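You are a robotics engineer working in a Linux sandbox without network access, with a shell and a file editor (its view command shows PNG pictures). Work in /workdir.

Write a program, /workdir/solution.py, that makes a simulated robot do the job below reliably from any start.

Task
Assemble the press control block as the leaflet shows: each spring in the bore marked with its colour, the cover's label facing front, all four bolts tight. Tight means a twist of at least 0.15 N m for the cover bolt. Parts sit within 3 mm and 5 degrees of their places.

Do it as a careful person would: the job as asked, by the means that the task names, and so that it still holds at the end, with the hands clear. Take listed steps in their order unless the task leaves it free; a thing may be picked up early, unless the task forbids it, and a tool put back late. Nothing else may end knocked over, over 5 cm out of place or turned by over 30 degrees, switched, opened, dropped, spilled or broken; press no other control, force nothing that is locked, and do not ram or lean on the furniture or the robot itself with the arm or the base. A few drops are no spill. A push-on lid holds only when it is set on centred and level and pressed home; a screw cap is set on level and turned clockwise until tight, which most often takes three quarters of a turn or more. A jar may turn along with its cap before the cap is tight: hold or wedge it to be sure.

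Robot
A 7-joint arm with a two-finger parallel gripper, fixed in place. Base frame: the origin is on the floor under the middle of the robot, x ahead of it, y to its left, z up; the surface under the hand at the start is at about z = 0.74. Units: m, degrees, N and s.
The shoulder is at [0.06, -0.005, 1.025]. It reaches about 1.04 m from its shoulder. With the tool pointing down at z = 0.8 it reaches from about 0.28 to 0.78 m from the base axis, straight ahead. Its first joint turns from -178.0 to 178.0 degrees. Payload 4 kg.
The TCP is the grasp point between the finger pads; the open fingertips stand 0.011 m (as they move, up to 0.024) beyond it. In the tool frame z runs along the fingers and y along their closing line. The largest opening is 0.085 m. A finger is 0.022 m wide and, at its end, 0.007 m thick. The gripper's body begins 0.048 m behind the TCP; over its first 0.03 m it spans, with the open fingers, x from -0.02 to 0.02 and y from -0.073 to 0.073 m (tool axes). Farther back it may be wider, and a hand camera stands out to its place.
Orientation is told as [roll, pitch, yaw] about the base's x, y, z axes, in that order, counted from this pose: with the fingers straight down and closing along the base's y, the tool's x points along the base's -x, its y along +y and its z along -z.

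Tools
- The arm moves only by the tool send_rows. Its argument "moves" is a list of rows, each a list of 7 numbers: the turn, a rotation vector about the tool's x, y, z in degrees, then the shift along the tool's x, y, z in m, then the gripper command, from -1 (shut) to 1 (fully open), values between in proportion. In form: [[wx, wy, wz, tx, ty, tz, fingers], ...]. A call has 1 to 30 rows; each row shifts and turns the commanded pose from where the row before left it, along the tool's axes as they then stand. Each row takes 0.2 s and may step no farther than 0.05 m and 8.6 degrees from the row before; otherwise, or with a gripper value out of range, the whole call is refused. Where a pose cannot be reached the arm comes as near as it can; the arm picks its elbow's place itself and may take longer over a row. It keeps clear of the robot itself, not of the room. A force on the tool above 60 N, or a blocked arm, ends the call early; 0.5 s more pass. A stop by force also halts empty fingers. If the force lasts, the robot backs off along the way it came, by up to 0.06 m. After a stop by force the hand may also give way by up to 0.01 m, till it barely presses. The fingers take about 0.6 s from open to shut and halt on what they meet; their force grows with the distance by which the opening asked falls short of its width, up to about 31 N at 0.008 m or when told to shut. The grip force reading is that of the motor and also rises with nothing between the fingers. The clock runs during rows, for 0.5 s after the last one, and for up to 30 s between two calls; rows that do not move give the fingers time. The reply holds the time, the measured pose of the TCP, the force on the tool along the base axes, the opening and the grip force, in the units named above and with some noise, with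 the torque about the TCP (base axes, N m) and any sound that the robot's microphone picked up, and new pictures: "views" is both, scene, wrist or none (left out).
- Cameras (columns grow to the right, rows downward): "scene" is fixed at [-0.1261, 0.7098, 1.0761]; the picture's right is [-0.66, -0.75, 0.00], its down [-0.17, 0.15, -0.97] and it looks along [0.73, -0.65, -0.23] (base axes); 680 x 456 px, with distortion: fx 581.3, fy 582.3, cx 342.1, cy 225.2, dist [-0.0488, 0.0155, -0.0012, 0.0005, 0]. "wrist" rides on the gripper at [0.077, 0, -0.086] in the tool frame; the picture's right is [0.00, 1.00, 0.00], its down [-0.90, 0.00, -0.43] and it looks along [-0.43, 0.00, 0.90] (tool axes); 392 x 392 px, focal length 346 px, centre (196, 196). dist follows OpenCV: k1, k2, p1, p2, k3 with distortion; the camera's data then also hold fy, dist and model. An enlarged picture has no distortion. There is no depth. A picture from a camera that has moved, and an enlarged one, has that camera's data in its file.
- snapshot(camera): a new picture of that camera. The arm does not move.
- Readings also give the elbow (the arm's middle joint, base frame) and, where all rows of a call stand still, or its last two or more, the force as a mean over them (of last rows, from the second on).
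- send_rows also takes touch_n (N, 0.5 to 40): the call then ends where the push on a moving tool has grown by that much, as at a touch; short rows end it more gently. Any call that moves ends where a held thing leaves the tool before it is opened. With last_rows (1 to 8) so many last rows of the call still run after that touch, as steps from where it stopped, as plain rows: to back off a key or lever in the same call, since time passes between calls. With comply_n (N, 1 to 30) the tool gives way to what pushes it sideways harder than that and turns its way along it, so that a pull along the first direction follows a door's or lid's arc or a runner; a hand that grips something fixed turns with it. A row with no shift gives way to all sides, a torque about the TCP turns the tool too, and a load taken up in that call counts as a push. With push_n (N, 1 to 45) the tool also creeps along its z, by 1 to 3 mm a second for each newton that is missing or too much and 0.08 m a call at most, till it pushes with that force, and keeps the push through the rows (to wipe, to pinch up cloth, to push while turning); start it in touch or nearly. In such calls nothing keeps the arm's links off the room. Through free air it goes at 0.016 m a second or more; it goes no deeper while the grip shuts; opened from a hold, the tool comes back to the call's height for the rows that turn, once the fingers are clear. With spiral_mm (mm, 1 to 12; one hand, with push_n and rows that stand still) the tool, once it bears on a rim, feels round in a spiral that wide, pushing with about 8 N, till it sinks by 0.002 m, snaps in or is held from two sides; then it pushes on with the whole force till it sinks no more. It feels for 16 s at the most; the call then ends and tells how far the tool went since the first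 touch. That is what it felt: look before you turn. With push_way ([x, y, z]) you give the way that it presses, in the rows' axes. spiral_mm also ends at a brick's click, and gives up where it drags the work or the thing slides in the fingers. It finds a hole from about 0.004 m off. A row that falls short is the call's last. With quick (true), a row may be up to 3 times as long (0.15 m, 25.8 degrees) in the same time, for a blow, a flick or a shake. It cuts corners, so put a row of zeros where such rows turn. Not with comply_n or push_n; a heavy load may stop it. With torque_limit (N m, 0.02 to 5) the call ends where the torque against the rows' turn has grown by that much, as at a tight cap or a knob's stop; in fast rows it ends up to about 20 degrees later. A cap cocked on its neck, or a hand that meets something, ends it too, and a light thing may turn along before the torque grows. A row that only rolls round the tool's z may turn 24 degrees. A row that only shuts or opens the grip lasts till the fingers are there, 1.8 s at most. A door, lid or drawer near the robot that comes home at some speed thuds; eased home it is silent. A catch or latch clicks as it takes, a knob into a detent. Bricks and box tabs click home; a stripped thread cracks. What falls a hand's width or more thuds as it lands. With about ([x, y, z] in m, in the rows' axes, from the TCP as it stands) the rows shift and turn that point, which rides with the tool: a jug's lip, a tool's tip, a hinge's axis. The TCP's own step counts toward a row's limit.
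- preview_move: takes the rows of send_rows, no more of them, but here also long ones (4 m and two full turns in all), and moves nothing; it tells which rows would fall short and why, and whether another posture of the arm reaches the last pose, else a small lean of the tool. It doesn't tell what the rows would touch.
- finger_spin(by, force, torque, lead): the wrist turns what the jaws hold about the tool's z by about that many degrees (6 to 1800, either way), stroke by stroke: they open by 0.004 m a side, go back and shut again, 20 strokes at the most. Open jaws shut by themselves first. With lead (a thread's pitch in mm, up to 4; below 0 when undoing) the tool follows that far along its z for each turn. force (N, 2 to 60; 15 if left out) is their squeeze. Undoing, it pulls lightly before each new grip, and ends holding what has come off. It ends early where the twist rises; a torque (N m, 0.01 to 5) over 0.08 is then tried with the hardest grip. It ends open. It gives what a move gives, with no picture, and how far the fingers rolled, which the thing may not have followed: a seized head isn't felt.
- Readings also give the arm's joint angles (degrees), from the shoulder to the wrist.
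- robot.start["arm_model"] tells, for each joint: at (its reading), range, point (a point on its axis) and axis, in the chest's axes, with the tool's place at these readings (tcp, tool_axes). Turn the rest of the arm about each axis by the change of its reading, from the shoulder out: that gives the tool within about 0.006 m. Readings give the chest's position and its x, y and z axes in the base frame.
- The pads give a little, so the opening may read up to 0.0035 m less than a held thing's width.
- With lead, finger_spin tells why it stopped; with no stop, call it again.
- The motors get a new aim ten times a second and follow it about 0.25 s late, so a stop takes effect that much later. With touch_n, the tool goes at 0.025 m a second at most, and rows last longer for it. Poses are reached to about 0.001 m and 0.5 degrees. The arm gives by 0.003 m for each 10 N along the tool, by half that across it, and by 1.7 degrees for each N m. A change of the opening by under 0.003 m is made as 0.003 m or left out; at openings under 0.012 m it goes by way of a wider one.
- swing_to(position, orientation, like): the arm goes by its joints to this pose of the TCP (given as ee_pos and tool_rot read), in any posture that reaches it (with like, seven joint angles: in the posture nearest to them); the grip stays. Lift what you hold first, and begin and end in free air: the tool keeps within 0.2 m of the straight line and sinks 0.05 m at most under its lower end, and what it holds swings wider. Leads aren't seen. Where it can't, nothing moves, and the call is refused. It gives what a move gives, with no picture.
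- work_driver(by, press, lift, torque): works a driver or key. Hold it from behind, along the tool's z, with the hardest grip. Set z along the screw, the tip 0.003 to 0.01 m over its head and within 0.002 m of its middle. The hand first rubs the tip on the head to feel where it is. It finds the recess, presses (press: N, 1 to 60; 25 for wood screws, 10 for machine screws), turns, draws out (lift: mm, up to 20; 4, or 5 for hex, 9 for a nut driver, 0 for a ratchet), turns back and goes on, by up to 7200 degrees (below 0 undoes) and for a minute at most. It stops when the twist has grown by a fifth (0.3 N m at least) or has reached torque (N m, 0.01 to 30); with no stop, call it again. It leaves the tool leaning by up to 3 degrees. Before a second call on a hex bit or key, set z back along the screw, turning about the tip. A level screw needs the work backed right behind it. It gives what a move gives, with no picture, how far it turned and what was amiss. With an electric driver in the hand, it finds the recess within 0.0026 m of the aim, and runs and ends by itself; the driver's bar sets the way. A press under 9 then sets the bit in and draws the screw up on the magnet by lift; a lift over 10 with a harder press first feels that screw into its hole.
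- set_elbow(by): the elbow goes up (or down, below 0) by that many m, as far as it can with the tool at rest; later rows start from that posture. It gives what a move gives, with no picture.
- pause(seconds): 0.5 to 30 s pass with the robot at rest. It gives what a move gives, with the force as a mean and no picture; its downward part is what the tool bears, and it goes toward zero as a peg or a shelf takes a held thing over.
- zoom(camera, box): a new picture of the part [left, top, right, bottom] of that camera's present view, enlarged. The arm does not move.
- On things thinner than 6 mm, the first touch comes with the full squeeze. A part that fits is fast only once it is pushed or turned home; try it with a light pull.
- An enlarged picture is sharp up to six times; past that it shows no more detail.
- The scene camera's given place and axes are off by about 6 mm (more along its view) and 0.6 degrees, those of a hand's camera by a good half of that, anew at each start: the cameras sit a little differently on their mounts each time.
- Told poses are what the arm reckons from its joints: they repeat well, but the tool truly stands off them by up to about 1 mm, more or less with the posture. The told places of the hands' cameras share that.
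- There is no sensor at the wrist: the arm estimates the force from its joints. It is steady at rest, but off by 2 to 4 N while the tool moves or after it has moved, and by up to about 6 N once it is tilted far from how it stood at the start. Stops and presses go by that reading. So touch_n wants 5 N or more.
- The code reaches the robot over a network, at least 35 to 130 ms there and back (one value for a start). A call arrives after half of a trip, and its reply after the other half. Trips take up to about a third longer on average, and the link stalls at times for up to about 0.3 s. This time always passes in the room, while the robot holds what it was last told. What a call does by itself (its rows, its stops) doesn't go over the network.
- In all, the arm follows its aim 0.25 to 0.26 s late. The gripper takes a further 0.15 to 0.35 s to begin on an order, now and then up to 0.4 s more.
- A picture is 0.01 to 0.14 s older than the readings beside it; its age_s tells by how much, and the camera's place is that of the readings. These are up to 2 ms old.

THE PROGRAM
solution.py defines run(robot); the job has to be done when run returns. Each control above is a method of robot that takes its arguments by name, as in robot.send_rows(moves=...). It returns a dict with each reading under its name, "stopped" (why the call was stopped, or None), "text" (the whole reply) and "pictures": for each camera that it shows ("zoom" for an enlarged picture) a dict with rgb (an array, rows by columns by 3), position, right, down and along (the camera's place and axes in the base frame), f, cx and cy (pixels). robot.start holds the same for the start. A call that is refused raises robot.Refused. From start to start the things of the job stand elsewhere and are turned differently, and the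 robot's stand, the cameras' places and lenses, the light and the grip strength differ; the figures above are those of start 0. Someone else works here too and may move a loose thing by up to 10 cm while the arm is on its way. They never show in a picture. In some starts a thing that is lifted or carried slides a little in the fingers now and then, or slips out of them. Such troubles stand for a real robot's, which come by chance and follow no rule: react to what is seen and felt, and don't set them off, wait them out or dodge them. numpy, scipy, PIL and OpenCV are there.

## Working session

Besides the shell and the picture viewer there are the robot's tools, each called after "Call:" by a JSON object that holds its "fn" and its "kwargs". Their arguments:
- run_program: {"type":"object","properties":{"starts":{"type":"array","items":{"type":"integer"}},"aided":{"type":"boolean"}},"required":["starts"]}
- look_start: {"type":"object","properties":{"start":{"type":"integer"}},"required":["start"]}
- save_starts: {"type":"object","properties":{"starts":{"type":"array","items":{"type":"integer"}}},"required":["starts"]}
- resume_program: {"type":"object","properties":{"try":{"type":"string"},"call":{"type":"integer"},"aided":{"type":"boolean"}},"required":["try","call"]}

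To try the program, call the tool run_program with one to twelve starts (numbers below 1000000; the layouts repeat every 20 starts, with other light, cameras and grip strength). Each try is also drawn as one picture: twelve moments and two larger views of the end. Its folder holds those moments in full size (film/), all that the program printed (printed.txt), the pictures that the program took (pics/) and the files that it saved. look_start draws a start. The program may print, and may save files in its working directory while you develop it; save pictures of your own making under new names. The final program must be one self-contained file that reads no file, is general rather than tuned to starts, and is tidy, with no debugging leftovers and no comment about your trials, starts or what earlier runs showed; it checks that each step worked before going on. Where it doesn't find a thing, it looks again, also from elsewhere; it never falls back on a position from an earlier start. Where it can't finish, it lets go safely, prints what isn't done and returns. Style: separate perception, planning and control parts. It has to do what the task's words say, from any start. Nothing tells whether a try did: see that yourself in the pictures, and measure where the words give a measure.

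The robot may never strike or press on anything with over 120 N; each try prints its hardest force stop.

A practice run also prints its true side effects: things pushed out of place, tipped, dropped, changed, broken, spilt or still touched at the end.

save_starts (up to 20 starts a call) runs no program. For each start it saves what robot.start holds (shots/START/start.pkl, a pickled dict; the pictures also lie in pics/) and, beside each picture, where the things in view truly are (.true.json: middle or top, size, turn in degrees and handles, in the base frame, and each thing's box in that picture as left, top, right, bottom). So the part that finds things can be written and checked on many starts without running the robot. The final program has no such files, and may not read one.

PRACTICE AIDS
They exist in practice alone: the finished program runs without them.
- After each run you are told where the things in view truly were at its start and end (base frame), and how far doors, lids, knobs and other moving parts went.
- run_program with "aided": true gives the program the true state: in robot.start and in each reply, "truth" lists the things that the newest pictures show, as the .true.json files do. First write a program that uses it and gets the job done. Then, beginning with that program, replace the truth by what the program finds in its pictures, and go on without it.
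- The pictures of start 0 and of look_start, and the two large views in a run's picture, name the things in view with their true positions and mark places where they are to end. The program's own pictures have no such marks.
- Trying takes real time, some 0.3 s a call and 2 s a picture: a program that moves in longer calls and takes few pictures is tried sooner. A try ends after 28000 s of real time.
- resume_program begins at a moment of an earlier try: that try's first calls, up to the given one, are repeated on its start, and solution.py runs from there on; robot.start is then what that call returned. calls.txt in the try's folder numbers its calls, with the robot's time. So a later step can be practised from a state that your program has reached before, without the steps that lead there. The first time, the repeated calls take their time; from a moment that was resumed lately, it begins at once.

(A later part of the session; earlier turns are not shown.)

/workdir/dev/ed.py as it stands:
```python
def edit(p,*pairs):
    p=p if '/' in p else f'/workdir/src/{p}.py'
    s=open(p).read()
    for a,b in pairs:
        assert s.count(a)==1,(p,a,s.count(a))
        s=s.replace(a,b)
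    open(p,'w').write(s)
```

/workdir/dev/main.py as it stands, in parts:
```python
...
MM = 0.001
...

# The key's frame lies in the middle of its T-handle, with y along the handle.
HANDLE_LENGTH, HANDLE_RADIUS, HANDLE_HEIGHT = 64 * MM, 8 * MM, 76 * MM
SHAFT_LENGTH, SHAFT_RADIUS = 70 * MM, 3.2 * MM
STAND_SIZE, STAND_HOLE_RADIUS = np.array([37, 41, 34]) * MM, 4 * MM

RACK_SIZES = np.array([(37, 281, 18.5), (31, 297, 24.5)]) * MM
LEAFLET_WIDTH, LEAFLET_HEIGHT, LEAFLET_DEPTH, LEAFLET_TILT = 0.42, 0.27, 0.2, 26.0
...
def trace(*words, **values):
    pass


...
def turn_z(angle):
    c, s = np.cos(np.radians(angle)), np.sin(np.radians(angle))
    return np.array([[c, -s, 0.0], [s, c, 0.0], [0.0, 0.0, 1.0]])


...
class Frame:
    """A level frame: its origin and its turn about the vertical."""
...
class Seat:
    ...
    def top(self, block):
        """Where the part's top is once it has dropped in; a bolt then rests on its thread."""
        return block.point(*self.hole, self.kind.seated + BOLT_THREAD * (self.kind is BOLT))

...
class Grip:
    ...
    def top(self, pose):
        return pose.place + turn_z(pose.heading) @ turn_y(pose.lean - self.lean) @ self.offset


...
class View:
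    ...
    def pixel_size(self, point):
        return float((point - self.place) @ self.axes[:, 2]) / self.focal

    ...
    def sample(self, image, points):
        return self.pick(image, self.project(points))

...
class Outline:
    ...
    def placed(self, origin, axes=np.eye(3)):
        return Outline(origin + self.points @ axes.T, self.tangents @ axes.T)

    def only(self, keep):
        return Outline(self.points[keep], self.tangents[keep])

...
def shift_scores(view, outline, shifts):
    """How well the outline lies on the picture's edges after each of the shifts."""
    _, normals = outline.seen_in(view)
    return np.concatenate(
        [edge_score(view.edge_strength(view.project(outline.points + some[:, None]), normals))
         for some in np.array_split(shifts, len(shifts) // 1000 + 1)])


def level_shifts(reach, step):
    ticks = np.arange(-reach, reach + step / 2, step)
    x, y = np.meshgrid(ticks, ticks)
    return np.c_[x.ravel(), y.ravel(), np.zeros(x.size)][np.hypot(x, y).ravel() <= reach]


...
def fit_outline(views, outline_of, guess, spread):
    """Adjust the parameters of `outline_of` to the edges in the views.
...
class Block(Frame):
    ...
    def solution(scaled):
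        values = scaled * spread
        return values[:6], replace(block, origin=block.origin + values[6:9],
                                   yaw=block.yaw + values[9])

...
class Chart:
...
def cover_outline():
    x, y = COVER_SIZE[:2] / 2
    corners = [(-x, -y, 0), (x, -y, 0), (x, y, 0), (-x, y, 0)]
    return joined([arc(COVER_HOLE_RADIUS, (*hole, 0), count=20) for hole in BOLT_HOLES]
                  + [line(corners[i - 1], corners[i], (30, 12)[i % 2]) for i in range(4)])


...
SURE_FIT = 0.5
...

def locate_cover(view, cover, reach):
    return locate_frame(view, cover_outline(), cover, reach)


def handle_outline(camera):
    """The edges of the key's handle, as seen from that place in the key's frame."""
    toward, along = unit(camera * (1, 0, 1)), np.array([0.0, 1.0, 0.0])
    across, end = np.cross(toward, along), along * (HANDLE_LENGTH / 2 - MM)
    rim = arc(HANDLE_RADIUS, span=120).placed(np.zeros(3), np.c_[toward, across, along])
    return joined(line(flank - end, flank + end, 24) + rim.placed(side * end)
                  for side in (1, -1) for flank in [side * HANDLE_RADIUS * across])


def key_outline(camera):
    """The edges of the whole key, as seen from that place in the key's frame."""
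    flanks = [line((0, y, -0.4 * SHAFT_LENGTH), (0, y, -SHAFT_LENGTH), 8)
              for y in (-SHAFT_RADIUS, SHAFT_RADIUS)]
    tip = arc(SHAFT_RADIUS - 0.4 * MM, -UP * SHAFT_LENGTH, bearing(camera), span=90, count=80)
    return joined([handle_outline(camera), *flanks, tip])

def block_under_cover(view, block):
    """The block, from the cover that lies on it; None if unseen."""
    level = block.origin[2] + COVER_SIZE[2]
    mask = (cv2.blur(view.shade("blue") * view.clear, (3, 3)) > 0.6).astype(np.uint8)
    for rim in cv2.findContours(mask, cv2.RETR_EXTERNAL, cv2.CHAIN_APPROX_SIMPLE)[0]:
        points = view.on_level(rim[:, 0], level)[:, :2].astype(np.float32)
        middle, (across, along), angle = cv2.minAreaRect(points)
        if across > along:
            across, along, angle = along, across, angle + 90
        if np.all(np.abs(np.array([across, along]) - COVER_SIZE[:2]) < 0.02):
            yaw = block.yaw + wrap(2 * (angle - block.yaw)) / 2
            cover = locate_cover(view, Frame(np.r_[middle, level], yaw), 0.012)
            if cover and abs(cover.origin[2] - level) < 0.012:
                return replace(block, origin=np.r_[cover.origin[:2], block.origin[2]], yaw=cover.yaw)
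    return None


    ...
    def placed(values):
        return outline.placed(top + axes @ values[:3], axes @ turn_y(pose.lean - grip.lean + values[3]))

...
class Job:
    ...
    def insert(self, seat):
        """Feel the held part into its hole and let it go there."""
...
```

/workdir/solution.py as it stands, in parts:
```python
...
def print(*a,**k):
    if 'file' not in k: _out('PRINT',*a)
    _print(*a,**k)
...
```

```bash
cd /workdir && sed -n 250,470p src/i_job.py; cat dev/h_debug.py; diff dev/src_v3/e_close.py src/e_close.py
```

```text
                break
        raise Trouble("its hole is not to be seen")

    def insert(self, seat):
        """Feel the held part into its hole and let it go there."""
        kind, grip = seat.kind, self.held.grip
        for nudge in NUDGES:
            heading, top = self.aim(seat)
            top = top + turn_z(heading) @ nudge
            entering = self.bench.block.origin[2] + kind.mouth + kind.length
            self.arm.move(grip.pose(np.r_[top[:2], entering + 0.011], heading), rest=1)
            short = self.lower(grip.pose(top, heading), creep=0.011 + LEAST_ENTRY)
            entry = entering - grip.top(self.arm.pose)[2]
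            trace("insert", short=short / MM, entry=entry / MM, force=self.arm.reply["ft_force"])
            if entry > LEAST_ENTRY - 1.5 * MM:
                return self.let_go()
            self.arm.move(self.arm.pose.moved(UP * 0.015))
        raise Trouble("it does not go into its hole")

    def is_seated(self, kind, top):
        """Look from aslant whether a part of this kind has its top at that place."""
        self.travel(top_grip(FULL_OPENING / 2, -0.05, 0).pose(top, self.arm.pose.heading))
        height = proudness(self.arm.look_closely(top, kind.radius + 0.014), kind, top)
        trace("SEAT", kind.name, top=top * 1000)
        return height is not None and height < MOST_PROUD

    def press_home(self, kind, top):
        """Press on a part in its hole with the shut fingertips; tells whether it is felt at its height."""
        pose = top_grip(0, 0, 0).pose(top, self.arm.pose.heading)
        self.travel(pose.moved(UP * (kind.mouth + kind.length - kind.seated + 0.01)))
        self.arm.open_to(0)
        short = self.lower(pose.moved(-UP * 2 * MOST_PROUD), touch=1.5 * TOUCH)
        trace("pressed", short=short / MM)
        self.arm.move(self.arm.pose.moved(UP * 0.02))
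        self.arm.open_to(FULL_OPENING / 2)
        return abs(short - 2 * MOST_PROUD) < 2.5 * MM

    def fit_part(self, seat):
        self.fetch(seat)
        try:
            self.insert(seat)
        except Dropped:
            self.held, top = None, seat.top(self.bench.block)
            if flat_distance(self.arm.place, top) > 0.03 or not self.is_seated(seat.kind, top):
                raise
        place = seat.kind, seat.top(self.bench.block)
        if not (self.is_seated(*place) or self.press_home(*place) or self.is_seated(*place)):
            raise Trouble("it does not sit in its place")
        self.bench.filled.append(seat)

    # ---- The cover ----

    def read_label(self):
        """Turn the cover's frame so that the label is seen on its front."""
        cover, seen = self.bench.cover, []
        self.arm.fingers = self.arm.finger_command(FULL_OPENING)
        for pose in side_views(self.bench, cover):
            direction = bearing(pose.axes @ CAMERA_ALONG)
            if any(abs(wrap(direction - other)) < 50 for other in seen):
                continue
            seen.append(direction)
            view = self.view_from(pose)
            cover = locate_cover(view, cover, 8 * MM)
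            if not cover:
                raise Trouble("the cover is not where it was")
            evidence = label_evidence([view], cover)
            trace("label", evidence=evidence)
            if abs(evidence) > 0.15:
                self.bench.cover = replace(cover, yaw=wrap(cover.yaw + 180 * (evidence < 0)))
                return
        raise Trouble("the cover's label is not to be seen")

    def fetch_cover(self):
        """Take the cover; gives the tool's heading from the cover's yaw."""
        if not self.bench.cover:
            raise Trouble("the cover is not to be seen")
        self.read_label()
        plan = plan_cover(self.bench)
        if not plan:
            raise Trouble("the fingers have no room at the cover")
        grip, turn, gap = plan
        cover = self.bench.cover
        self.arm.fingers = self.arm.finger_command(COVER_SIZE[0] + 2 * gap)
        view = self.view_from(unwound(grip.pose(cover.origin + UP * 0.06, cover.yaw + turn)))
        cover = locate_cover(view, cover, 6 * MM)
        if not cover:
            raise Trouble("the cover is not where it was")
        cover.origin[2] = self.bench.block.table + COVER_SIZE[2]
        pose = unwound(grip.pose(cover.origin, cover.yaw + turn))
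        self.arm.move(pose.moved(UP * 0.035))
        self.bench.cover = None
        self.take(Grasp(pose, COVER_SIZE[0], cover_spheres(cover), gap, grip))
        return turn

    def fit_cover(self):
        turn = self.fetch_cover()
        bench, planned = self.bench, self.held.grip
        beside = unwound(planned.pose(bench.cover_seat.point(0.032, 0, 0.036), bench.block.yaw + turn))
        view = self.view_from(beside)
        trace("HAND", "cover", top=planned.top(self.arm.pose) * 1000, heading=beside.heading)
        grip = measure_grip(view, self.arm.pose, planned, cover_outline().placed(np.zeros(3), turn_z(90)))
        if not grip or abs(grip.lean - planned.lean) > 6:
            raise Trouble("it has shifted in the fingers")
        if not self.sight_block(view):
            raise Trouble("the block is not where it was")
        for nudge in NUDGES:
            pose = grip.pose(bench.cover_seat.origin + turn_z(beside.heading) @ nudge - UP * MM, beside.heading)
            self.arm.move(pose.moved(UP * 0.036), rest=1)
            short = self.lower(pose, touch=1.5 * TOUCH)
            trace("cover on", short=short / MM, force=self.arm.reply["ft_force"])
            if short < 4 * MM:
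                break
            self.arm.move(pose.moved(UP * 0.036))
        else:
            raise Trouble("it does not go on")
        self.let_go()
        self.arm.move(self.arm.pose.moved(UP * 0.06), rest=1)
        cover = locate_cover(self.arm.look(), bench.cover_seat, 4 * MM)
        if not cover or np.linalg.norm(cover.origin - bench.cover_seat.origin) > 2.8 * MM:
            raise Trouble("it does not sit in its place")
        bench.covered = True

    # ---- The bolts ----

    def twist(self, pose, by):
        """Take the bolt's head at the pose and turn it clockwise; tells whether it then stands firm.

        The shut fingers ride over the corners of a head that stands, and are forced apart by them.
        That takes over 0.2 N m, and their opening shows it better than the arm's torque reading.
        """
        self.arm.roll(self.arm.pose.heading - pose.heading)
        self.arm.settle(pose, tolerance=0.5 * MM)
        if not self.arm.grasp(2 * BOLT.radius, play=MM):
            raise Trouble("the fingers did not close on its head")
        resisted = self.arm.roll(by, torque_limit=FIRM_TORQUE)
        turned = pose.heading - self.arm.pose.heading
        openings = []
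        for _ in range(3):
            self.arm.roll(20)
            openings.append(self.arm.opening)
        trace("stroke", resisted, turned=turned, w=np.array(openings) / MM, grip=self.arm.reply["gripper_force"], f=self.arm.reply["ft_force"], q=self.arm.reply["joint angles"][6])
        self.arm.open_to(2 * (BOLT.radius + FINGER_GAP))
        return np.ptp(openings) > CORNER_RISE

    def tighten(self, seat):
        """Run the bolt down in long strokes, until it stands firm twice in a row."""
        width, bolt = 2 * BOLT.radius, Part(BOLT, seat.top(self.bench.block))
        self.arm.fingers = self.arm.finger_command(width + 2 * FINGER_GAP)
        self.travel(overview(bolt.top, 0.19))
        top = locate_part(self.arm.look_closely(bolt.top, 0.02), bolt, 4 * MM)
        if top is None:
            raise Trouble("the bolt is not where it was")
        head = top - UP * BOLT_THREAD
        pose = top_grip(width, BOLT.grip_depth - 2 * MM, 0).pose(head, natural_heading(head))
        self.travel(pose.moved(UP * 0.02))
        if self.lower(pose) > MM:
            raise Trouble("the fingers met something on their way down")
        wound, nearly = (replace(pose, heading=pose.heading + by) for by in (STROKE / 2 + 30, 60))
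        if not any(self.twist(wound, STROKE) and self.twist(nearly, 20) for _ in range(MOST_STROKES)):
            raise Trouble("it does not come tight")
        self.arm.move(self.arm.pose.moved(UP * 0.02))
        if not self.is_seated(BOLT, head):
            raise Trouble("its head is not down on the cover")

    # ---- The whole ----

    def attempt(self, name, step, *arguments):
        """Do the step; after a trouble, put the load back, look at the bench anew and try again."""
        for _ in range(ATTEMPTS):
            try:
                if self.held:
                    self.set_down(self.held.pose)
                if self.stale and step != self.explore:
                    self.survey_again()
                step(*arguments)
                return True
            except Trouble as trouble:
                print(f"{name}: {trouble}")
                self.stale = True
                if isinstance(trouble, Dropped):
                    self.held = None
        return False

    def withdraw(self):
        """Let go of what is still held, as low as can be, and take the hand clear."""
        with suppress(Trouble):
            if self.held:
                self.set_down(self.held.pose)
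        with suppress(Trouble):
            if self.held:
                self.arm.move(self.arm.pose.at_height(self.bench.block.table), touch_n=TOUCH)
                self.let_go()
        with suppress(Trouble):
            self.rise()

    def steps(self):
        return ([(seat.name, self.fit_part, seat) for seat in assembly_seats(self.bench.block)]
                + [("cover", self.fit_cover)]
                + [(seat.name, self.fit_part, seat) for seat in bolt_seats()]
                + [(f"tightening {seat.name}", self.tighten, seat) for seat in bolt_seats()])

    def run(self):
        if not self.attempt("survey", self.explore):
            self.withdraw()
            return print("Not done: the block was not found, so nothing is assembled.")
        steps = self.steps()
        while steps and self.attempt(*steps[0]):
            steps.pop(0)
        self.withdraw()
        print("Not done: " + ", ".join(step[0] for step in steps) if steps else "The block is assembled.")


def run(robot):
    Job(robot).run()
import time as _time, traceback as _tb
_S={'truth':[],'t':0,'n':0,'t0':_time.time()}
_NAME={'cage':'valve cage','poppet':'hollow poppet','dowel':'dowel pin','orifice':'brass orifice','bolt':'cover bolt','tight bolt':'cover bolt','cover':'control cover','key':'key',**{f'{c} spring':f'{c} poppet spring' for c in COLOURS}}
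_log=open('trace.txt','w'); _q=open('joints.txt','w')
def _out(*a):
    print('%.0f p%d'%(_S['t'],_S['n']),*a,file=_log,flush=True)
def trace(*words,**values):
    extra=''
    if words[0] in('HAND','SEAT') and _S['truth']:
        T=[t for t in _S['truth'] if _NAME[words[1]] in t['name']]
        if T:
            top=values['top']/1000; t=min(T,key=lambda t:np.linalg.norm(t['centre']-top))
            L=next((k.length for k in (CAGE,POPPET,DOWEL,ORIFICE,BOLT,*SPRINGS.values()) if words[1].endswith(k.name)),.062 if words[1]=='key' else .032)
            d=(np.array(t['centre'])+UP*L/2-top)@turn_z(values.get('heading',0))*1000
            extra='TRUE d=%s tilt=%s yaw=%s'%(np.round(d,1).tolist(),t.get('tilt'),t.get('yaw'))
    if words[0]=='EXAM' and _S['truth']:
        T=[t for t in _S['truth'] if _NAME[words[1]] in t['name']]
        if T:
            t=min(T,key=lambda t:np.linalg.norm(t['centre']-values.get('mid',values['near'])/1000))
            extra='TRUE %s tilt=%s yaw=%s'%(t['centre'],t.get('tilt'),t.get('yaw'))
    _out(*words,*['%s=%s'%(k,np.round(np.array(v,float),2).tolist()) for k,v in values.items()],extra)
class _Spy:
    def __init__(s,r):
        s.r=r; s.start=dict(r.start); s.Refused=r.Refused
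        if 'wrist' not in s.start.get('pictures',{}): s.start['pictures']=r.snapshot(camera='wrist')['pictures']
    def __getattr__(s,name):
        f=getattr(s.r,name)
        def call(**k):
            r=f(**k)
            if r.get('pictures'): _S['n']+=1; _S['truth']=r.get('truth') or []
            _S['t']=r.get('time',_S['t'])
            if 'joint angles' in r: _q.write('%.1f %s %s %s\n'%(_S['t'],name,r['ee_pos'],r['joint angles'])); _q.flush()
            if r.get('stopped') and ('as was asked' not in r['stopped'] or 'torque_limit' in k): _out('STOP',name,r['stopped'],r.get('ee_pos'),r.get('grip_width'))
            for key in r:
                if 'sound' in key or 'heard' in key: _out('SOUND',key,r[key])
            return r
        return call
import pickle as _pk
_identify=identify; _ex=[]
def _pic(v): return dict(rgb=v.rgb.astype(np.uint8),f=v.focal,cx=v.centre[0],cy=v.centre[1],position=v.told_place,right=v.told_axes[:,0],down=v.told_axes[:,1],along=v.told_axes[:,2])
def _plain(b):
    P=lambda s:(s.frame.origin,s.frame.yaw,s.half,s.radius)
    return dict(block=(b.block.origin,b.block.yaw,b.block.bore_y),leaflet=b.leaflet and (b.leaflet.frame.origin,b.leaflet.frame.yaw),cover=b.cover and (b.cover.origin,b.cover.yaw),racks=[P(s) for s in b.racks],key=[P(s) for s in b.key],parts=[(p.kind.name,p.top,p.axis) for p in b.parts],filled=[(s.kind.name,s.hole) for s in b.filled],covered=b.covered,free=b.free)
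def identify(views,bench,kind,near):
    _ex.append(dict(views=[(_pic(v),v.opening) for v in views],optics=(_S['arm'].optics.mount,_S['arm'].optics.table_rgb),bench=_plain(bench),kind=kind.name,near=near,truth=_S['truth'],t=_S['t']))
    _pk.dump(_ex,open('exam.pkl','wb'))
    return _identify(views,bench,kind,near)
_init=Arm.__init__
def _init2(self,robot): _init(self,robot); _S['arm']=self
Arm.__init__=_init2
_attempt=Job.attempt; _states=[]
def _attempt2(self,name,*a):
    if self.bench:
        _states.append(dict(name=name,t=_S['t'],optics=(self.arm.optics.mount,self.arm.optics.table_rgb),bench=_plain(self.bench),bias=self.arm.bias))
        _pk.dump(_states,open('states.pkl','wb'))
    _out('STEP',name)
    return _attempt(self,name,*a)
Job.attempt=_attempt2
_run=run
_print=print
def print(*a,**k):
    if 'file' not in k: _out('PRINT',*a)
    _print(*a,**k)
def run(robot):
    try: _run(_Spy(robot))
    except Exception: _print(_tb.format_exc()[-900:]); _out(_tb.format_exc())
    _print('sim %.0f real %.0f pics %d'%(_S['t'],_time.time()-_S['t0'],_S['n']))
24,25c24,25
< def seated_offset(view, kind, top):
<     """Where a part in its hole has its top, from the given place; None if none is seen there."""
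---
> def proudness(view, kind, top):
>     """How far over that place a part in its hole has its top; None if none is seen there."""
30,33c30,32
<         return np.zeros(3) if coil > 0.35 and above < 0.2 else None
<     outline = ring_outline(kind.rings)
<     step = 1.5 * view.pixel_size(top)
<     beside = unit(np.cross(UP, view.place - top))
---
>         return 0.0 if coil > 0.35 and above < 0.2 else None
>     outline, ray = ring_outline(kind.rings), view.place - top
>     step, beside = 1.5 * view.pixel_size(top), unit(np.cross(UP, ray))
35c34
<                        for z in np.arange(-9 * MM, 0.014, 1.5 * step)])
---
>                        for z in np.arange(-5 * MM, 0.016, 1.5 * step)])
39,56c38,40
<     trace("seated", kind.name, share=share, shift=shift / MM)
<     return shift if share > SURE_FIT else None
< 
< 
< def locate_frame(view, outline, frame, reach):
<     """The frame of a level thing with that outline, if it is within `reach` of the given one."""
<     outline = outline.only(view.sample(
<         view.clear, outline.placed(frame.origin, turn_z(frame.yaw)).points) > 0.9)
<     if len(outline.points) < 40:
<         return None
<     shifts = level_shifts(reach, 1.5 * view.pixel_size(frame.origin))
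<     yaws = frame.yaw + np.arange(-2.5, 2.6, 0.5)
<     scores = [shift_scores(view, outline.placed(frame.origin, turn_z(yaw)), shifts) for yaw in yaws]
<     yaw, shift = np.unravel_index(np.argmax(scores), np.shape(scores))
<     values, share = fit_outline([view], lambda v: outline.placed(v[:3], turn_z(v[3])),
<                                 (*frame.origin + shifts[shift], yaws[yaw]), (MM, MM, 2 * MM, 1))
<     trace("frame", share=share, moved=(values[:3] - frame.origin) / MM, yaw=values[3] - frame.yaw)
<     return Frame(values[:3], values[3]) if share > SURE_FIT else None
---
>     height = shift[2] - ray[2] * (shift[:2] @ ray[:2]) / (ray[:2] @ ray[:2])    # on the hole's axis
>     trace("seated", kind.name, share=share, height=height / MM, slope=ray[2] / np.hypot(*ray[:2]))
>     return height if share > SURE_FIT else None
```

```bash
cd /workdir && cat src/f_reach.py src/g_plan.py; cat dev/ed.py; python3 -c "import pyflakes" ; ls runs/036_start42 runs/036_start42/pics | head -40
```

```text
# ======================================================================================
# Planning
# ======================================================================================

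SHOULDER = np.array([0.06, 0.0, 1.025])
UPPER_ARM, FOREARM, WRIST_TO_TCP = 0.4208, 0.3143, 0.3095
LONGEST_STRETCH = 0.715
STEEPEST_UPPER_ARM = 80.0   # nearer to upright, the shoulder may swing round to its stop
WRIST_BEND_RANGE = 14.0, 110.0
FOREARM_TWIST_LIMIT, WRIST_ROLL_LIMIT = 92.0, 140.0
NADIR_LEAN = 25.4


def natural_heading(place):
    """The heading with the wrist in the middle of its roll and the camera on the far side."""
    return bearing(place - SHOULDER) + 180.0


def unwound(pose):
    """The same pose with its heading counted from the middle of the wrist's roll."""
    natural = natural_heading(pose.place)
    return replace(pose, heading=natural + wrap(pose.heading - natural))


def wrist_of(pose):
    """Where the wrist is from the shoulder, and the level normal of the plane through both."""
    wrist = pose.place - WRIST_TO_TCP * pose.axes[:, 2] - SHOULDER
    return wrist, unit(np.array([-wrist[1], wrist[0], 0.0]))


def reachable(pose, slack=0.0):
    """Whether the arm, with its elbow up, takes the pose with some of its range to spare."""
    wrist, normal = wrist_of(pose)
    stretch, radius = np.linalg.norm(wrist), np.hypot(*wrist[:2])
    if not (0.3 < stretch < LONGEST_STRETCH + slack and radius > 0.14):
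        return False
    rise = np.arcsin(wrist[2] / stretch) + np.arccos(
        (UPPER_ARM ** 2 + stretch ** 2 - FOREARM ** 2) / (2 * UPPER_ARM * stretch))
    forearm = unit(wrist - UPPER_ARM * np.r_[np.cos(rise) * wrist[:2] / radius, np.sin(rise)])
    ahead, aside, under = np.array([forearm, normal, np.cross(normal, forearm)]) @ pose.axes[:, 2]
    rise, bend, twist = np.degrees([rise, np.arccos(np.clip(ahead, -1, 1)), np.arctan2(aside, under)])
    return (rise < STEEPEST_UPPER_ARM and WRIST_BEND_RANGE[0] < bend < WRIST_BEND_RANGE[1]
            and abs(twist) < FOREARM_TWIST_LIMIT)


def viewpoint(target, distance, heading, lean):
    """The pose from which the camera looks straight at the target from that distance."""
    axes = Pose(target, heading, lean).axes
    return Pose(target - axes @ (CAMERA_PLACE + distance * CAMERA_ALONG), heading, lean)


def overview(target, height):
    """The most upright view of the target, from that height over it, that the arm reaches."""
    for lean in NADIR_LEAN + np.array(sorted(range(-39, 50, 3), key=abs)):
        distance = height / np.cos(np.radians(lean - NADIR_LEAN))
        pose = viewpoint(target, distance, natural_heading(target), lean)
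        if reachable(pose):
            return pose
    return None


def search_poses():
    """High views over the whole bench, from its middle outward."""
    targets = [SHOULDER * (1, 1, 0) + turn_z(angle) @ (radius, 0, NOMINAL_TABLE)
               for radius in (0.52, 0.72) for angle in (10, 45, -25, 80, -60)]
    return [pose for pose in (overview(target, 0.52) for target in targets) if pose]


def calibration_poses(block):
    """Views of the block's marks from all sides."""
    target = block.point(MARK_X, 0)
    poses = [viewpoint(target, distance, natural_heading(target) + twist, lean)
             for twist, lean, distance in ((0, 22, 0.27), (-45, 15, 0.3), (-90, 35, 0.22),
                                           (-90, 0, 0.22), (0, 0, 0.24), (45, 15, 0.3),
                                           (90, 0, 0.22), (90, 35, 0.22))]
    return [pose for pose in poses if reachable(pose)]


def survey_poses(block):
    """Overlapping views of the table all round the block."""
    lanes = np.linspace(0.43, -0.43, 6)
    spots = [(-0.13, y) for y in lanes] + [(0.11, y) for y in lanes[::-1]]
    poses = [overview(block.point(x, y, -BLOCK_SIZE[2]), 0.43) for x, y in spots]
    return [pose for pose in poses if pose]


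# ---- Clearance ----

ROOMY, CRAMPED = 6 * MM, 1.5 * MM
FINGER_GAP, RELEASE_GAP = 4 * MM, 3 * MM
LEAST_ENTRY = 5 * MM
TRAVEL_HEIGHT = 0.07    # of the lowest point of hand and load: over every loose part
LEANS = (0, 10, 18, 25, 31, 37, 43)


@lru_cache(maxsize=256)
def hand_spheres(opening):
    """Spheres that cover the hand, as rows of x, y, z and radius in the tool's frame."""
    spheres = [(x, side * y, z, 0) for low, high in finger_boxes(opening) for side in (1, -1)
               for x, y, z in product(*map(np.linspace, low, high, (5, 2, 6)))]
    for half, z in ((opening / 2 + 0.031, -0.048), (max(0.066, opening / 2 + 0.031), -0.065)):
        spheres += [(x, y, z, 0) for x in (-0.02, 0, 0.02) for y in np.linspace(-half, half, 11)]
    spheres += [(0, 0, z, 0.05) for z in (-0.12, -0.16, -0.2, -0.25, -0.31)]
    return np.array(spheres + [(0.083, 0, -0.098, 0.033), (0.05, 0, -0.125, 0.025)])


def cover_spheres(cover):
    width, length, height = COVER_SIZE
    return np.array([(*cover.point(x, y, z), 0) for y in np.linspace(-length / 2, length / 2, 13)
                     for x in (-width / 2, 0, width / 2) for z in (0, -height)])


@dataclass
class Grasp:
    """How a thing is taken: the pose, the thing's width and spheres, and the fingers' gap to it."""
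    pose: Pose
    width: float
    spheres: np.ndarray
    gap: float = FINGER_GAP
    grip: Grip = None
    play: float = 0.0   # how much farther the fingers may close as they turn the thing

    @property
    def held_spheres(self):
        """The thing's spheres in the tool's frame."""
        return np.c_[(self.spheres[:, :3] - self.pose.place) @ self.pose.axes, self.spheres[:, 3]]


def clearance(poses, spheres, solids, table):
    """For each pose, how near the spheres come to the solids or the table."""
    points = np.array([pose.place + spheres[:, :3] @ pose.axes.T for pose in poses])
    gaps = points[..., 2] - table
    for solid in solids:
        gaps = np.minimum(gaps, solid.distance(points))
    return (gaps - spheres[:, 3]).min(axis=1)


def with_room(bench, poses, spheres):
    """Those of the poses that keep well clear of everything."""
    return [pose for pose in poses if pose and
            clearance([pose], spheres, bench.solids(), bench.block.table)[0] > 0.02]


def in_sight(pose, opening, point, radius):
    """Whether the camera sees a disc at that point past the fingers and what they hold."""
    rim = (point + arc(radius + 3 * MM, count=8).points - pose.place) @ pose.axes
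    seen = (rim - CAMERA_PLACE) @ CAMERA_AXES
    rays = CAMERA_PLACE + np.linspace(0.2, 1, 60)[:, None, None] * (rim - CAMERA_PLACE)
    rays[..., 1] = np.abs(rays[..., 1])
    return np.all(np.abs(seen[:, :2]) < 0.52 * seen[:, 2:]) and not any(
        np.all((rays >= (low[0], 0, low[2])) & (rays <= high), axis=-1).any()
        for low, high in finger_boxes(opening))


# ---- Routes ----

def polar(pose):
    """Bearing, radius and height about the shoulder, then the wrist's roll and the lean."""
    natural = natural_heading(pose.place)
    return np.array([natural - 180, flat_distance(pose.place, SHOULDER), pose.place[2],
                     pose.heading - natural, pose.lean])


def from_polar(angle, radius, z, roll, lean):
    return Pose(SHOULDER * (1, 1, 0) + turn_z(angle) @ (radius, 0, z), angle + 180 + roll, lean)


def eased(pose):
    """The pose, leaning less if the arm cannot take it as it is."""
    poses = (replace(pose, lean=pose.lean - np.copysign(by, pose.lean))
             for by in np.arange(0, abs(pose.lean), 4))
    return next(filter(reachable, poses), pose)


def sweep(start, goal):
    """Poses on the arc about the shoulder from one pose to the other."""
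    count = int(max(np.linalg.norm(goal.place - start.place) / 0.042,
                    np.hypot(goal.heading - start.heading, goal.lean - start.lean) / 7)) + 1
    between = np.linspace(polar(start), polar(goal), count + 1)[1:-1]
    return [eased(from_polar(*values)) for values in between] + [goal]


def climb(pose, height, widest):
    """Poses that lead straight up from the pose, then in or out as far as the reach demands."""
    poses = [pose.at_height(z) for z in np.arange(pose.place[2], height, 0.01)]
    poses = [pose for pose in poses if reachable(pose, slack=5 * MM)][-1:]
    angle, radius, z, roll, lean = polar(pose)
    for shift in sorted(np.arange(-50, 30) * 0.01, key=abs):
        top = from_polar(angle, min(radius, widest) + shift, max(z, height), roll, lean)
        if reachable(top):
            return poses + [top] if shift or widest < radius else [top]
    return poses + [pose.at_height(max(z, height))]


def plan_route(bench, start, goal, spheres):
    """Poses that lead up, over everything on the bench and down to the goal."""
    solids, table = bench.solids(), bench.block.table
    ends = clearance([start, goal], spheres, solids, table)
    enough = np.clip(ends.min() - MM, 7 * MM, 0.012)
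    if np.linalg.norm(goal.place - start.place) < 0.12:
        direct = [start.toward(goal, share) for share in np.linspace(0, 1, 12)]
        if clearance(direct, spheres, solids, table).min() > enough and all(map(reachable, direct[1:])):
            return [goal]
    hanging = np.array([np.max(spheres[:, 3] - spheres[:, :3] @ pose.axes[2]) for pose in (start, goal)])
    best = (-np.inf, None)
    for lift, widest in ((0, 1), (0.035, 1), (0.07, 1), (0.07, 0.62), (0.07, 0.48), (0.14, 0.48),
                         (0.22, 1), (0.22, 0.42)):
        up, down = (climb(pose, table + TRAVEL_HEIGHT + lift + hang, widest)
                    for pose, hang in zip((start, goal), hanging))
        across = up + sweep(up[-1], down[-1]) + down[-2::-1]
        stations = [a.toward(b, share) for a, b in zip(across, across[1:]) for share in (0, 0.5, 1)]
        room = clearance(stations, spheres, solids, table).min()
        room -= 0.004 * sum(not reachable(pose, slack=8 * MM) for pose in across)
        route = across[:1] + across + [goal]    # the doubled pose keeps the corner from being cut
        if room > 0.012:
            return route
        if room > best[0]:
            best = room, route
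    return best[1]


# ---- Grasps and placings ----

def headings_at(place, step=10):
    return natural_heading(place) + np.arange(-130, 131, step)


def roll_of(pose):
    return abs(pose.heading - natural_heading(pose.place))


def top_grip(width, depth, lean, ahead=0.0):
    """The grip whose pads cover `depth` of an upright thing, `ahead` of its middle."""
    along = Pose(UP, 0, lean).axes[:, 2]
    pads = fingertip(width) - depth / 2 * np.cos(np.radians(lean))
    return Grip(lean, pads * along + (ahead, 0, depth / 2))


def workable(pose, rise):
    """Whether the arm takes the pose and can go straight up from it."""
    return roll_of(pose) < WRIST_ROLL_LIMIT and all(
        reachable(pose.moved(UP * z)) for z in (0, rise))


def cramp_cost(room):
    return (2 * np.maximum(ROOMY - room, 0) + 0.1 * np.maximum(0.02 - room, 0)) / MM


def plan_placing(bench, seat, grip):
    """The heading for putting the part in, how far over its seat it is let go, and the cost."""
    block, kind = bench.block, seat.kind
    top, width = seat.top(block), 2 * kind.radius
    spheres = hand_spheres(width + 2 * RELEASE_GAP)
    solids = [solid for solid in bench.solids() if solid.distance(top) < 0.13]
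    highest = block.origin[2] + kind.mouth + kind.length - LEAST_ENTRY - top[2]
    drops = np.linspace(MM, min(highest, 0.024), 8)
    best = None
    for heading in headings_at(top):
        hover = grip.pose(seat.hover(block), heading)
        if not (reachable(hover) and reachable(grip.pose(top, heading))):
            continue
        if kind is not BOLT and not any(in_sight(hover, width, block.mark(colour), MARK_RADIUS)
                                        for colour in COLOURS):
            continue
        room = clearance([grip.pose(top + UP * drop, heading) for drop in drops],
                         spheres, solids, block.table)
        askew = abs(wrap(2 * (heading - block.yaw - 90))) / 2
        costs = ((0.3 * drops + 1.5 * np.maximum(2.5 * MM - room, 0)) / MM
                 + 0.03 * askew + 0.01 * roll_of(hover))
        for drop, cost in zip(drops[room > MM], costs[room > MM]):
            if best is None or cost < best[2]:
                best = heading, drop, cost
    return best


def grasps_of(bench, part):
    """For each grip that has room at the part: its cost, its best heading and the grip."""
    kind, width = part.kind, 2 * part.kind.radius
    others = replace(bench, parts=[other for other in bench.parts if other is not part])
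    solids = [solid for solid in others.solids() if solid.distance(part.top) < 0.2]
    spheres = hand_spheres(width + 2 * FINGER_GAP)
    for aheads in ((0,), (4 * MM, -4 * MM, 7 * MM, -7 * MM)):
        roomy = False
        for lean, ahead in product(LEANS, aheads):
            grip = top_grip(width, kind.grip_depth, lean, ahead)
            poses = [grip.pose(part.top, heading) for heading in headings_at(part.top)]
            poses = [pose for pose in poses if workable(pose, 0.07)]
            if not poses:
                continue
            room = clearance(poses, spheres, solids, bench.block.table)
            costs = (cramp_cost(room) + [0.015 * roll_of(pose) for pose in poses]
                     + 0.12 * lean + 0.5 * abs(ahead) / MM)
            best = np.argmin(costs)
            roomy |= room[best] > ROOMY and lean >= 18
            if room[best] > CRAMPED:
                yield costs[best], poses[best].heading, grip
        if roomy:
            return


def plan_transfer(bench, seat, parts):
    """The one of these parts that is best taken for the seat, its grasp's heading and the grip."""
    grasps = sorted(((*grasp, part) for part in parts for grasp in grasps_of(bench, part)),
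                    key=lambda grasp: grasp[0])
    placings, least, best = {}, np.inf, None
    for cost, heading, grip, part in grasps:
        if cost + 1 > least:
            break
        key = (grip.lean, *grip.offset)
        if key not in placings:
            placings[key] = plan_placing(bench, seat, grip)
        if placings[key] and cost + placings[key][2] < least:
            least, best = cost + placings[key][2], (part, heading, grip)
    return best


def look_pose(bench, part, heading, grip):
    """The pose straight over the grasp, with the fingers clear of anything that may stand there."""
    rise = max(0.022, bench.block.table + 0.065 - part.top[2]) + part.kind.grip_depth
    return grip.pose(part.top + UP * rise, heading)


def assembly_seats(block):
    """The seats of what goes under the cover, in the leaflet's order."""
    bores = [((0.0, block.bore_y[colour]), colour) for colour in COLOURS]
    return ([Seat(kind, hole, f"{kind.name} in the {colour} bore")
             for kind in (CAGE, POPPET) for hole, colour in bores]
            + [Seat(SPRINGS[colour], hole, f"{colour} spring") for hole, colour in bores]
            + [Seat(ORIFICE, ORIFICE_HOLE, "orifice")]
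            + [Seat(DOWEL, hole, f"dowel {number}") for number, hole in enumerate(DOWEL_HOLES, 1)])


def bolt_seats():
    """The bolts' seats, crosswise."""
    return [Seat(BOLT, hole, f"bolt {number}") for number, hole in enumerate(BOLT_HOLES, 1)]


def plan_cover(bench):
    """The grip for the cover and the tool's heading from the cover's yaw; None if there is no room."""
    cover, block = bench.cover, bench.block
    seat = block.point(0, 0, COVER_SIZE[2])
    solids = replace(bench, cover=None).solids()
    best = None
    for lean, turn in product((0, 10, 18, 25, -10), (90, -90)):
        grip = top_grip(COVER_SIZE[0], 0.02, lean, ahead=3 * MM)
        take = unwound(grip.pose(cover.origin, cover.yaw + turn))
        put = unwound(grip.pose(seat, block.yaw + turn))
        if not (reachable(take) and reachable(take.moved(UP * 0.08)) and roll_of(take) < 165
                and workable(put, 0.06)):
            continue
        for gap in (7 * MM, 3 * MM):
            room = clearance([take], hand_spheres(COVER_SIZE[0] + 2 * gap), solids, block.table)[0]
            cost = 0.2 * abs(lean) + 0.03 * roll_of(take) + (2 * max(ROOMY - room, 0) - gap / 2) / MM
            if room > CRAMPED and (best is None or cost < best[0]):
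                best = cost, grip, turn, gap
    return best and best[1:]


def side_views(bench, cover):
    """Views from which one of the cover's long sides is seen, the easiest first."""
    poses = []
    for turn, lean in product(range(0, 360, 20), (0, 12, 40, 52)):
        pose = unwound(viewpoint(cover.point(0, 0, -0.016), 0.27, cover.yaw + turn, lean))
        facing = abs(pose.axes @ CAMERA_ALONG @ turn_z(cover.yaw)[:, 0])
        if facing > 0.2 and workable(pose, 0):
            poses.append((0.004 * roll_of(pose) - min(facing, 0.4), pose))
    return with_room(bench, [pose for _, pose in sorted(poses, key=lambda entry: entry[0])],
                     hand_spheres(FULL_OPENING))


# ---- Standing a fallen part up ----

TURNING_LEANS = (-25, -20, -10, 0, 15, 30, 45, 65, 70)
LEAST_COVER = 6 * MM


def close_views(bench, target):
    """Up to three views of the target from different sides, the open and steep ones first."""
    def cost(pose):
        sight = target - np.outer(np.linspace(0, 0.2, 80), pose.axes @ CAMERA_ALONG)
        gaps = np.min([solid.distance(sight) for solid in bench.bodies()], axis=0)
        hidden = gaps.min() < min(gaps[0], 8 * MM) - MM
        return abs(pose.lean - NADIR_LEAN) + 0.05 * roll_of(pose) + 100 * hidden

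    poses = [viewpoint(target, 0.24, natural_heading(target) + twist, lean)
             for twist in (0, -40, 40, -80, 80, -120, 120) for lean in (NADIR_LEAN, 0, 12, 38, 50, 62)]
    chosen = []
    for pose in sorted(with_room(bench, filter(reachable, poses), hand_spheres(FULL_OPENING)), key=cost):
        ray = pose.axes @ CAMERA_ALONG
        if all(ray @ other.axes @ CAMERA_ALONG < np.cos(np.radians(23)) for other in chosen):
            chosen.append(pose)
    return chosen[:3]


def crosswise_grasps(part):
    """Grasps across the part: each with its cost and the lean for setting the part down.

    The part is set down upright if the hand can turn that far, and lying otherwise.
    """
    kind, width, spheres = part.kind, 2 * part.kind.radius, part.spheres
    depths = np.arange(0.5 * MM, kind.length, MM)
    depths = depths[kind.radius_at(depths) == kind.radius]
    azimuths = [bearing(part.axis)] if 3 < part.tilt < 177 else range(0, 360, 30)
    for side, lean, tilt in product((1, -1), TURNING_LEANS, (0, kind.lying_tilt)):
        down = lean + side * (part.tilt - tilt)
        poses = [unwound(Pose(part.middle, azimuth + 90 + 90 * side, lean)) for azimuth in azimuths]
        if not TURNING_LEANS[0] - 1 < down < TURNING_LEANS[-1] + 2:
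            continue
        axis = part.axis @ poses[0].axes
        across = np.array([-axis[2], 0, axis[0]]) * np.copysign(1, axis[0])
        for depth, beyond in product(np.arange(0, kind.length + MM, 4 * MM), np.arange(-6, 11, 1.5) * MM):
            top = (0, 0, fingertip(width)) + depth * axis - beyond * across
            x, _, z = (top - np.outer(depths, axis)).T
            held, firm = (depths[(np.abs(x) < 0.0105) & (np.abs(fingertip(width) - 0.014 - z) < half)]
                          for half in (0.013, 0.0105))
            if len(held) * MM >= LEAST_COVER and min(top[2], top[2] - kind.length * axis[2]) > -0.032:
                cost = (20 * (tilt > 0) + sum(0.25 * max(16 - len(some), 0) for some in (held, firm))
                        + 0.02 * abs(lean) + 0.08 * abs(held.mean() - kind.length / 2) / MM)
                for pose in poses:
                    grasp = Grasp(replace(pose, place=part.top - pose.axes @ top), width, spheres)
                    yield cost + 0.02 * roll_of(pose), grasp, down


def oblique_grasps(part):
    """Grasps from any side, which only serve to carry a lying part into the open."""
    skin, spheres = part.skin - part.middle, part.spheres
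    for heading, lean in product(headings_at(part.middle, 13), (0, 15, -15, 30, 45)):
        axes = Pose(UP, heading, lean).axes
        x, y, z = (skin @ axes).T
        endwise = abs(part.axis @ axes[:, 1])
        for ahead in np.arange(-24, 25, 3) * MM:
            between, held = (np.abs(x - ahead) < half for half in (0.014, 0.008))
            if held.mean() < 0.15:
                continue
            width = np.ptp(y[between])
            play = (width - 2 * part.kind.foot_radius) * (endwise < 0.97)
            for beyond in (1.5 * MM, 3 * MM, 5 * MM, 8 * MM):
                place = (ahead, y[between].min() + width / 2, z[held].mean() + beyond - fingertip(width - play))
                cost = (36 + 0.05 * abs(lean) + (0.25 * abs(ahead) - 0.5 * beyond) / MM
                        + 16 * endwise * np.sqrt(1 - min(endwise, 1) ** 2))
                yield cost, Grasp(Pose(part.middle + axes @ place, heading, lean), width, spheres, play=play), lean


def carried(part, taken, pose):
    """The part that was taken at one pose, with the tool at another."""
    turn = pose.axes @ taken.axes.T
    return Part(part.kind, pose.place + turn @ (part.top - taken.place), turn @ part.axis)


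def resting_pose(part, taken, spot, heading, lean):
    """The pose at which the part, as it was taken, rests on that spot."""
    pose = Pose(spot, heading, lean)
    moved = carried(part, taken, pose)
    return pose.moved(np.r_[(spot - moved.middle)[:2], spot[2] - moved.lowest])


def plan_setting_down(bench, part, grasp, lean):
    """The nearest pose with that lean that sets the held part on free table; None if there is none.

    A part that is laid down must leave room for the grasp that stands it up.
    """
    solids, spheres = bench.solids(), hand_spheres(round(grasp.width + 2 * FINGER_GAP, 3))
    spots = [(spot, min(room, *(solid.distance(spot) for solid in solids), 0.08))
             for spot, room in bench.free if 0.4 < flat_distance(spot, SHOULDER) < 0.56]
    for spot, room in sorted(spots, key=lambda free: flat_distance(free[0], part.top) - 6 * free[1])[:60]:
        poses = [resting_pose(part, grasp.pose, spot, heading, lean) for heading in headings_at(spot, 26)]
        for pose in sorted(poses, key=lambda pose: abs(roll_of(pose) - 1.3 * max(lean, 0))):
            moved, needed = carried(part, grasp.pose, pose), [pose]
            if moved.tilt > 10:
                needed.append(unwound(Pose(moved.top + UP * 0.012, bearing(moved.axis) + 180, -25)))
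            if (room > 0.04 and all(workable(each, 0.06) and roll_of(each) < 125 for each in needed)
                    and clearance(needed, spheres, solids, -np.inf).min() > 0.015):
                return pose
    return None


def plan_righting(bench, part):
    """The grasp and the pose of release that stand the part on free table, or bring that nearer."""
    bench = replace(bench, parts=[other for other in bench.parts if other is not part])
    table = bench.block.table
    solids = [solid for solid in bench.solids() if solid.distance(part.top) < 0.3]
    ends = [part, part.reversed()] if part.kind.ends_alike else [part]
    options = [(*option, end) for end in ends for option in crosswise_grasps(end)]
    if 30 < part.tilt < 150:
        options += [(*option, part) for option in oblique_grasps(part)]
    hopeless = set()
    for _, grasp, lean, end in sorted(options, key=lambda option: option[0]):
        pose, shut = grasp.pose, hand_spheres(round(grasp.width - grasp.play, 3))
        down = resting_pose(end, pose, np.r_[0, 0, table], 0, lean)
        if (round(lean) in hopeless or clearance([pose, down], shut, [], table).min() < 0.7 * MM
                or not workable(pose, 0.05) or clearance([pose], shut, solids, -np.inf)[0] < 0.5 * MM):
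            continue
        for gap in (FINGER_GAP, 2 * MM):
            if clearance([pose], hand_spheres(round(grasp.width + 2 * gap, 3)), solids, -np.inf)[0] > MM:
                if down := plan_setting_down(bench, end, grasp, lean):
                    return replace(grasp, gap=gap), down
                hopeless.add(round(lean))
                break
    return None


def edit(p,*pairs):
    p=p if '/' in p else f'/workdir/src/{p}.py'
    s=open(p).read()
    for a,b in pairs:
        assert s.count(a)==1,(p,a,s.count(a))
        s=s.replace(a,b)
    open(p,'w').write(s)
runs/036_start42:
calls.txt
film
film.png
joints.txt
pics
printed.txt
solution.py
trace.txt

runs/036_start42/pics:
000_scene.json
000_scene.png
000_wrist.json
000_wrist.png
005_wrist.json
005_wrist.png
007_wrist.json
007_wrist.png
010_wrist.json
010_wrist.png
012_wrist.json
012_wrist.png
016_wrist.json
016_wrist.png
019_wrist.json
019_wrist.png
021_wrist.json
021_wrist.png
024_wrist.json
024_wrist.png
027_wrist.json
027_wrist.png
033_wrist.json
033_wrist.png
038_wrist.json
038_wrist.png
040_wrist.json
040_wrist.png
043_wrist.jsonTraceback (most recent call last):
  File "<string>", line 1, in <module>
    import pyflakes
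ModuleNotFoundError: No module named 'pyflakes'
```

```bash
cd /workdir && cat > dev/lint.py <<'EOF'
"""undefined / unused names, long lines"""
import ast, builtins, symtable, sys, re
def lint(src, quiet_unused=False):
    tree=ast.parse(src); top=symtable.symtable(src,'m','exec')
    defined={s.get_name() for s in top.get_symbols() if s.is_assigned() or s.is_imported() or s.is_namespace()}
    used=set(); bad=[]
    def walk(t):
        for s in t.get_symbols():
            n=s.get_name()
            if s.is_referenced() and (s.is_global() or t is top):
                used.add(n)
                if n not in defined and not hasattr(builtins,n): bad.append('UNDEFINED %s in %s'%(n,t.get_name()))
            if t.get_type()=='function' and s.is_local() and not s.is_referenced() and not n.startswith(('_','.')) and n!='self':
                free=any(n in [x.get_name() for x in c.get_symbols()] for c in alls(t))
                if not free and not quiet_unused: bad.append('unused local %s in %s'%(n,t.get_name()))
        for c in t.get_children(): walk(c)
    def alls(t):
        for c in t.get_children():
            yield c; yield from alls(c)
    walk(top)
    if not quiet_unused:
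        bad+=['unused global '+n for n in sorted(defined-used-{'run'})]
        attrs={n.attr for n in ast.walk(tree) if isinstance(n,ast.Attribute) and isinstance(n.ctx,ast.Load)}
        names={n.id for n in ast.walk(tree) if isinstance(n,ast.Name) and isinstance(n.ctx,ast.Load)}
        for c in ast.walk(tree):
            if isinstance(c,ast.ClassDef):
                for f in c.body:
                    if isinstance(f,ast.FunctionDef) and not f.name.startswith('__') and f.name not in attrs: bad.append('unused method %s.%s'%(c.name,f.name))
    # self.X / self.arm.X exist?
    members={}
    for c in ast.walk(tree):
        if isinstance(c,ast.ClassDef):
            m=set()
            for n in ast.walk(c):
                if isinstance(n,ast.FunctionDef): m.add(n.name)
                if isinstance(n,ast.Attribute) and isinstance(n.ctx,ast.Store): m.add(n.attr)
            for n in c.body:
                for x in ast.walk(n):
                    if isinstance(x,ast.Name) and isinstance(x.ctx,ast.Store): m.add(x.id)
            members[c.name]=m
    for c in tree.body:
        if isinstance(c,ast.ClassDef):
            own=set(members[c.name])
            for b in c.bases: own|=members.get(getattr(b,'id',''),set())
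            for n in ast.walk(c):
                if isinstance(n,ast.Attribute):
                    v=n.value
                    if isinstance(v,ast.Name) and v.id=='self' and n.attr not in own: bad.append('UNDEFINED self.%s in %s'%(n.attr,c.name))
                    if isinstance(v,ast.Attribute) and v.attr in('arm','bench') and n.attr not in members[v.attr.capitalize()]: bad.append('UNDEFINED %s.%s'%(v.attr,n.attr))
    return bad
if __name__=='__main__':
    s=open(sys.argv[1]).read()
    print('\n'.join(lint(s)))
    print('long lines:',[(i+1,len(l)) for i,l in enumerate(s.split('\n')) if len(l)>110 and 'trace(' not in l])
EOF
cat > dev/build.py <<'EOF'
import glob,sys
sys.path.insert(0,'/workdir/dev')
from lint import lint
src=''.join(open(f).read() for f in sorted(glob.glob('/workdir/src/*.py')))
open('/workdir/dev/main.py','w').write(src)
for line in lint(src): print(line)
for h in sys.argv[1:]: src+='\n\n'+open(f'/workdir/dev/{h}.py').read()
if sys.argv[1:]:
    for line in lint(src,True):
        print('hook:',line)
open('/workdir/solution.py','w').write(src)
EOF
python3 - <<'EOF'
import sys,re; sys.path.insert(0,'dev')
from ed import edit
s=open('src/e_close.py').read()
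a=s.index('def locate_cover'); b=s.index('def block_under_cover')
new='''def locate_cover(view, cover, reach):
    """The cover's frame, if it lies level within `reach` of the given one."""
    outline = cover_outline()
    outline = outline.only(view.sample(
        view.clear, outline.placed(cover.origin, turn_z(cover.yaw)).points) > 0.9)
    if len(outline.points) < 40:
        return None
    shifts = level_shifts(reach, 1.5 * view.pixel_size(cover.origin))
    yaws = cover.yaw + np.arange(-2.5, 2.6, 0.5)
    scores = [shift_scores(view, outline.placed(cover.origin, turn_z(yaw)), shifts) for yaw in yaws]
    yaw, shift = np.unravel_index(np.argmax(scores), np.shape(scores))
    values, share = fit_outline([view], lambda v: outline.placed(v[:3], turn_z(v[3])),
                                (*cover.origin + shifts[shift], yaws[yaw]), (MM, MM, 2 * MM, 1))
    trace("cover", share=share, moved=(values[:3] - cover.origin) / MM, yaw=values[3] - cover.yaw)
    return Frame(values[:3], values[3]) if share > SURE_FIT else None


'''
open('src/e_close.py','w').write(s[:a]+new+s[b:])
edit('a_model',('''# The key's frame lies in the middle of its T-handle, with y along the handle.
HANDLE_LENGTH, HANDLE_RADIUS, HANDLE_HEIGHT = 64 * MM, 8 * MM, 76 * MM
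SHAFT_LENGTH, SHAFT_RADIUS = 70 * MM, 3.2 * MM
STAND_SIZE, STAND_HOLE_RADIUS = np.array([37, 41, 34]) * MM, 4 * MM

''','''# What else stands on the table: the hex key in its stand, two racks and the leaflet.
HANDLE_RADIUS, HANDLE_HEIGHT = 8 * MM, 76 * MM
STAND_SIZE = np.array([37, 41, 34]) * MM
'''))
EOF
python3 dev/build.py h_debug; cat runs/036_start42/trace.txt | head; cat dev/runlib.py; cat dev/tiles.py
```

```text
unused local words in trace
unused local values in trace
unused local half in corners
UNDEFINED self in top
UNDEFINED block in top
unused local margin in finger_corners
UNDEFINED self in top
UNDEFINED pose in top
unused local smooth in gradients
unused local normals in shift_scores
unused local points in misfit
unused local side in genexpr
unused local reach in sight_marks
unused local placed in misfit
unused local kinds in missing
unused local level in lookalikes
unused local corners in cover_outline
unused local room in find_free_spots
unused local beside in proudness
unused local half in silhouette_probes
unused local target in calibration_poses
unused local block in survey_poses
unused local half in hand_spheres
unused local z in hand_spheres
unused local cover in cover_spheres
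unused local width in cover_spheres
unused local height in cover_spheres
unused local bench in with_room
unused local spheres in with_room
unused local block in assembly_seats
unused local sight in cost
unused global BORE_RADIUS
hook: UNDEFINED self in top
hook: UNDEFINED block in top
hook: UNDEFINED self in top
hook: UNDEFINED pose in top
0 p0 STEP survey
63 p10 PRINT survey: the block is not to be seen
131 p20 PRINT survey: the block is not to be seen
200 p30 PRINT survey: the block is not to be seen
268 p40 PRINT survey: the block is not to be seen
331 p50 PRINT survey: the block is not to be seen
393 p60 PRINT survey: the block is not to be seen
456 p70 PRINT survey: the block is not to be seen
459 p70 PRINT Not done: the block was not found, so nothing is assembled.
from data import *; import cv2, os
def pics(run):
    fs=[f for f in glob.glob(f'/workdir/runs/{run}/pics/*.png') if 'scene' not in f and not f.endswith('/000_wrist.png')]
    return [None]+sorted(fs,key=lambda f:int(os.path.basename(f).split('_')[0]))
def pic(f):
    p=json.load(open(f.replace('.png','.json'))); p['rgb']=cv2.imread(f)[...,::-1].copy(); return p
import pickle,sys,numpy as np,cv2,re
run=sys.argv[1]; pat=sys.argv[2] if len(sys.argv)>2 else '.'; n=int(sys.argv[3]) if len(sys.argv)>3 else 4
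L=[e for e in pickle.load(open(f'runs/{run}/log.pkl','rb')) if re.search(pat,e['tag'])]
ims=[]
for e in L:
    a=cv2.resize(e['pic']['rgb'],(392,392)).copy(); cv2.putText(a,e['tag'],(4,16),0,.55,(255,255,0),1); ims.append(a)
while len(ims)%n: ims.append(ims[0]*0)
cv2.imwrite('dev/t.png',np.vstack([np.hstack(ims[i:i+n]) for i in range(0,len(ims),n)])[...,::-1])
```

```bash
cd /workdir && python3 - <<'EOF'
import cv2,glob,numpy as np
fs=sorted(glob.glob('runs/036_start42/pics/*_wrist.png'))[:8]
ims=[cv2.imread(f) for f in fs]
cv2.imwrite('dev/t.png',np.vstack([np.hstack(ims[:4]),np.hstack(ims[4:8])]))
EOF
```

```text
(no output)
```

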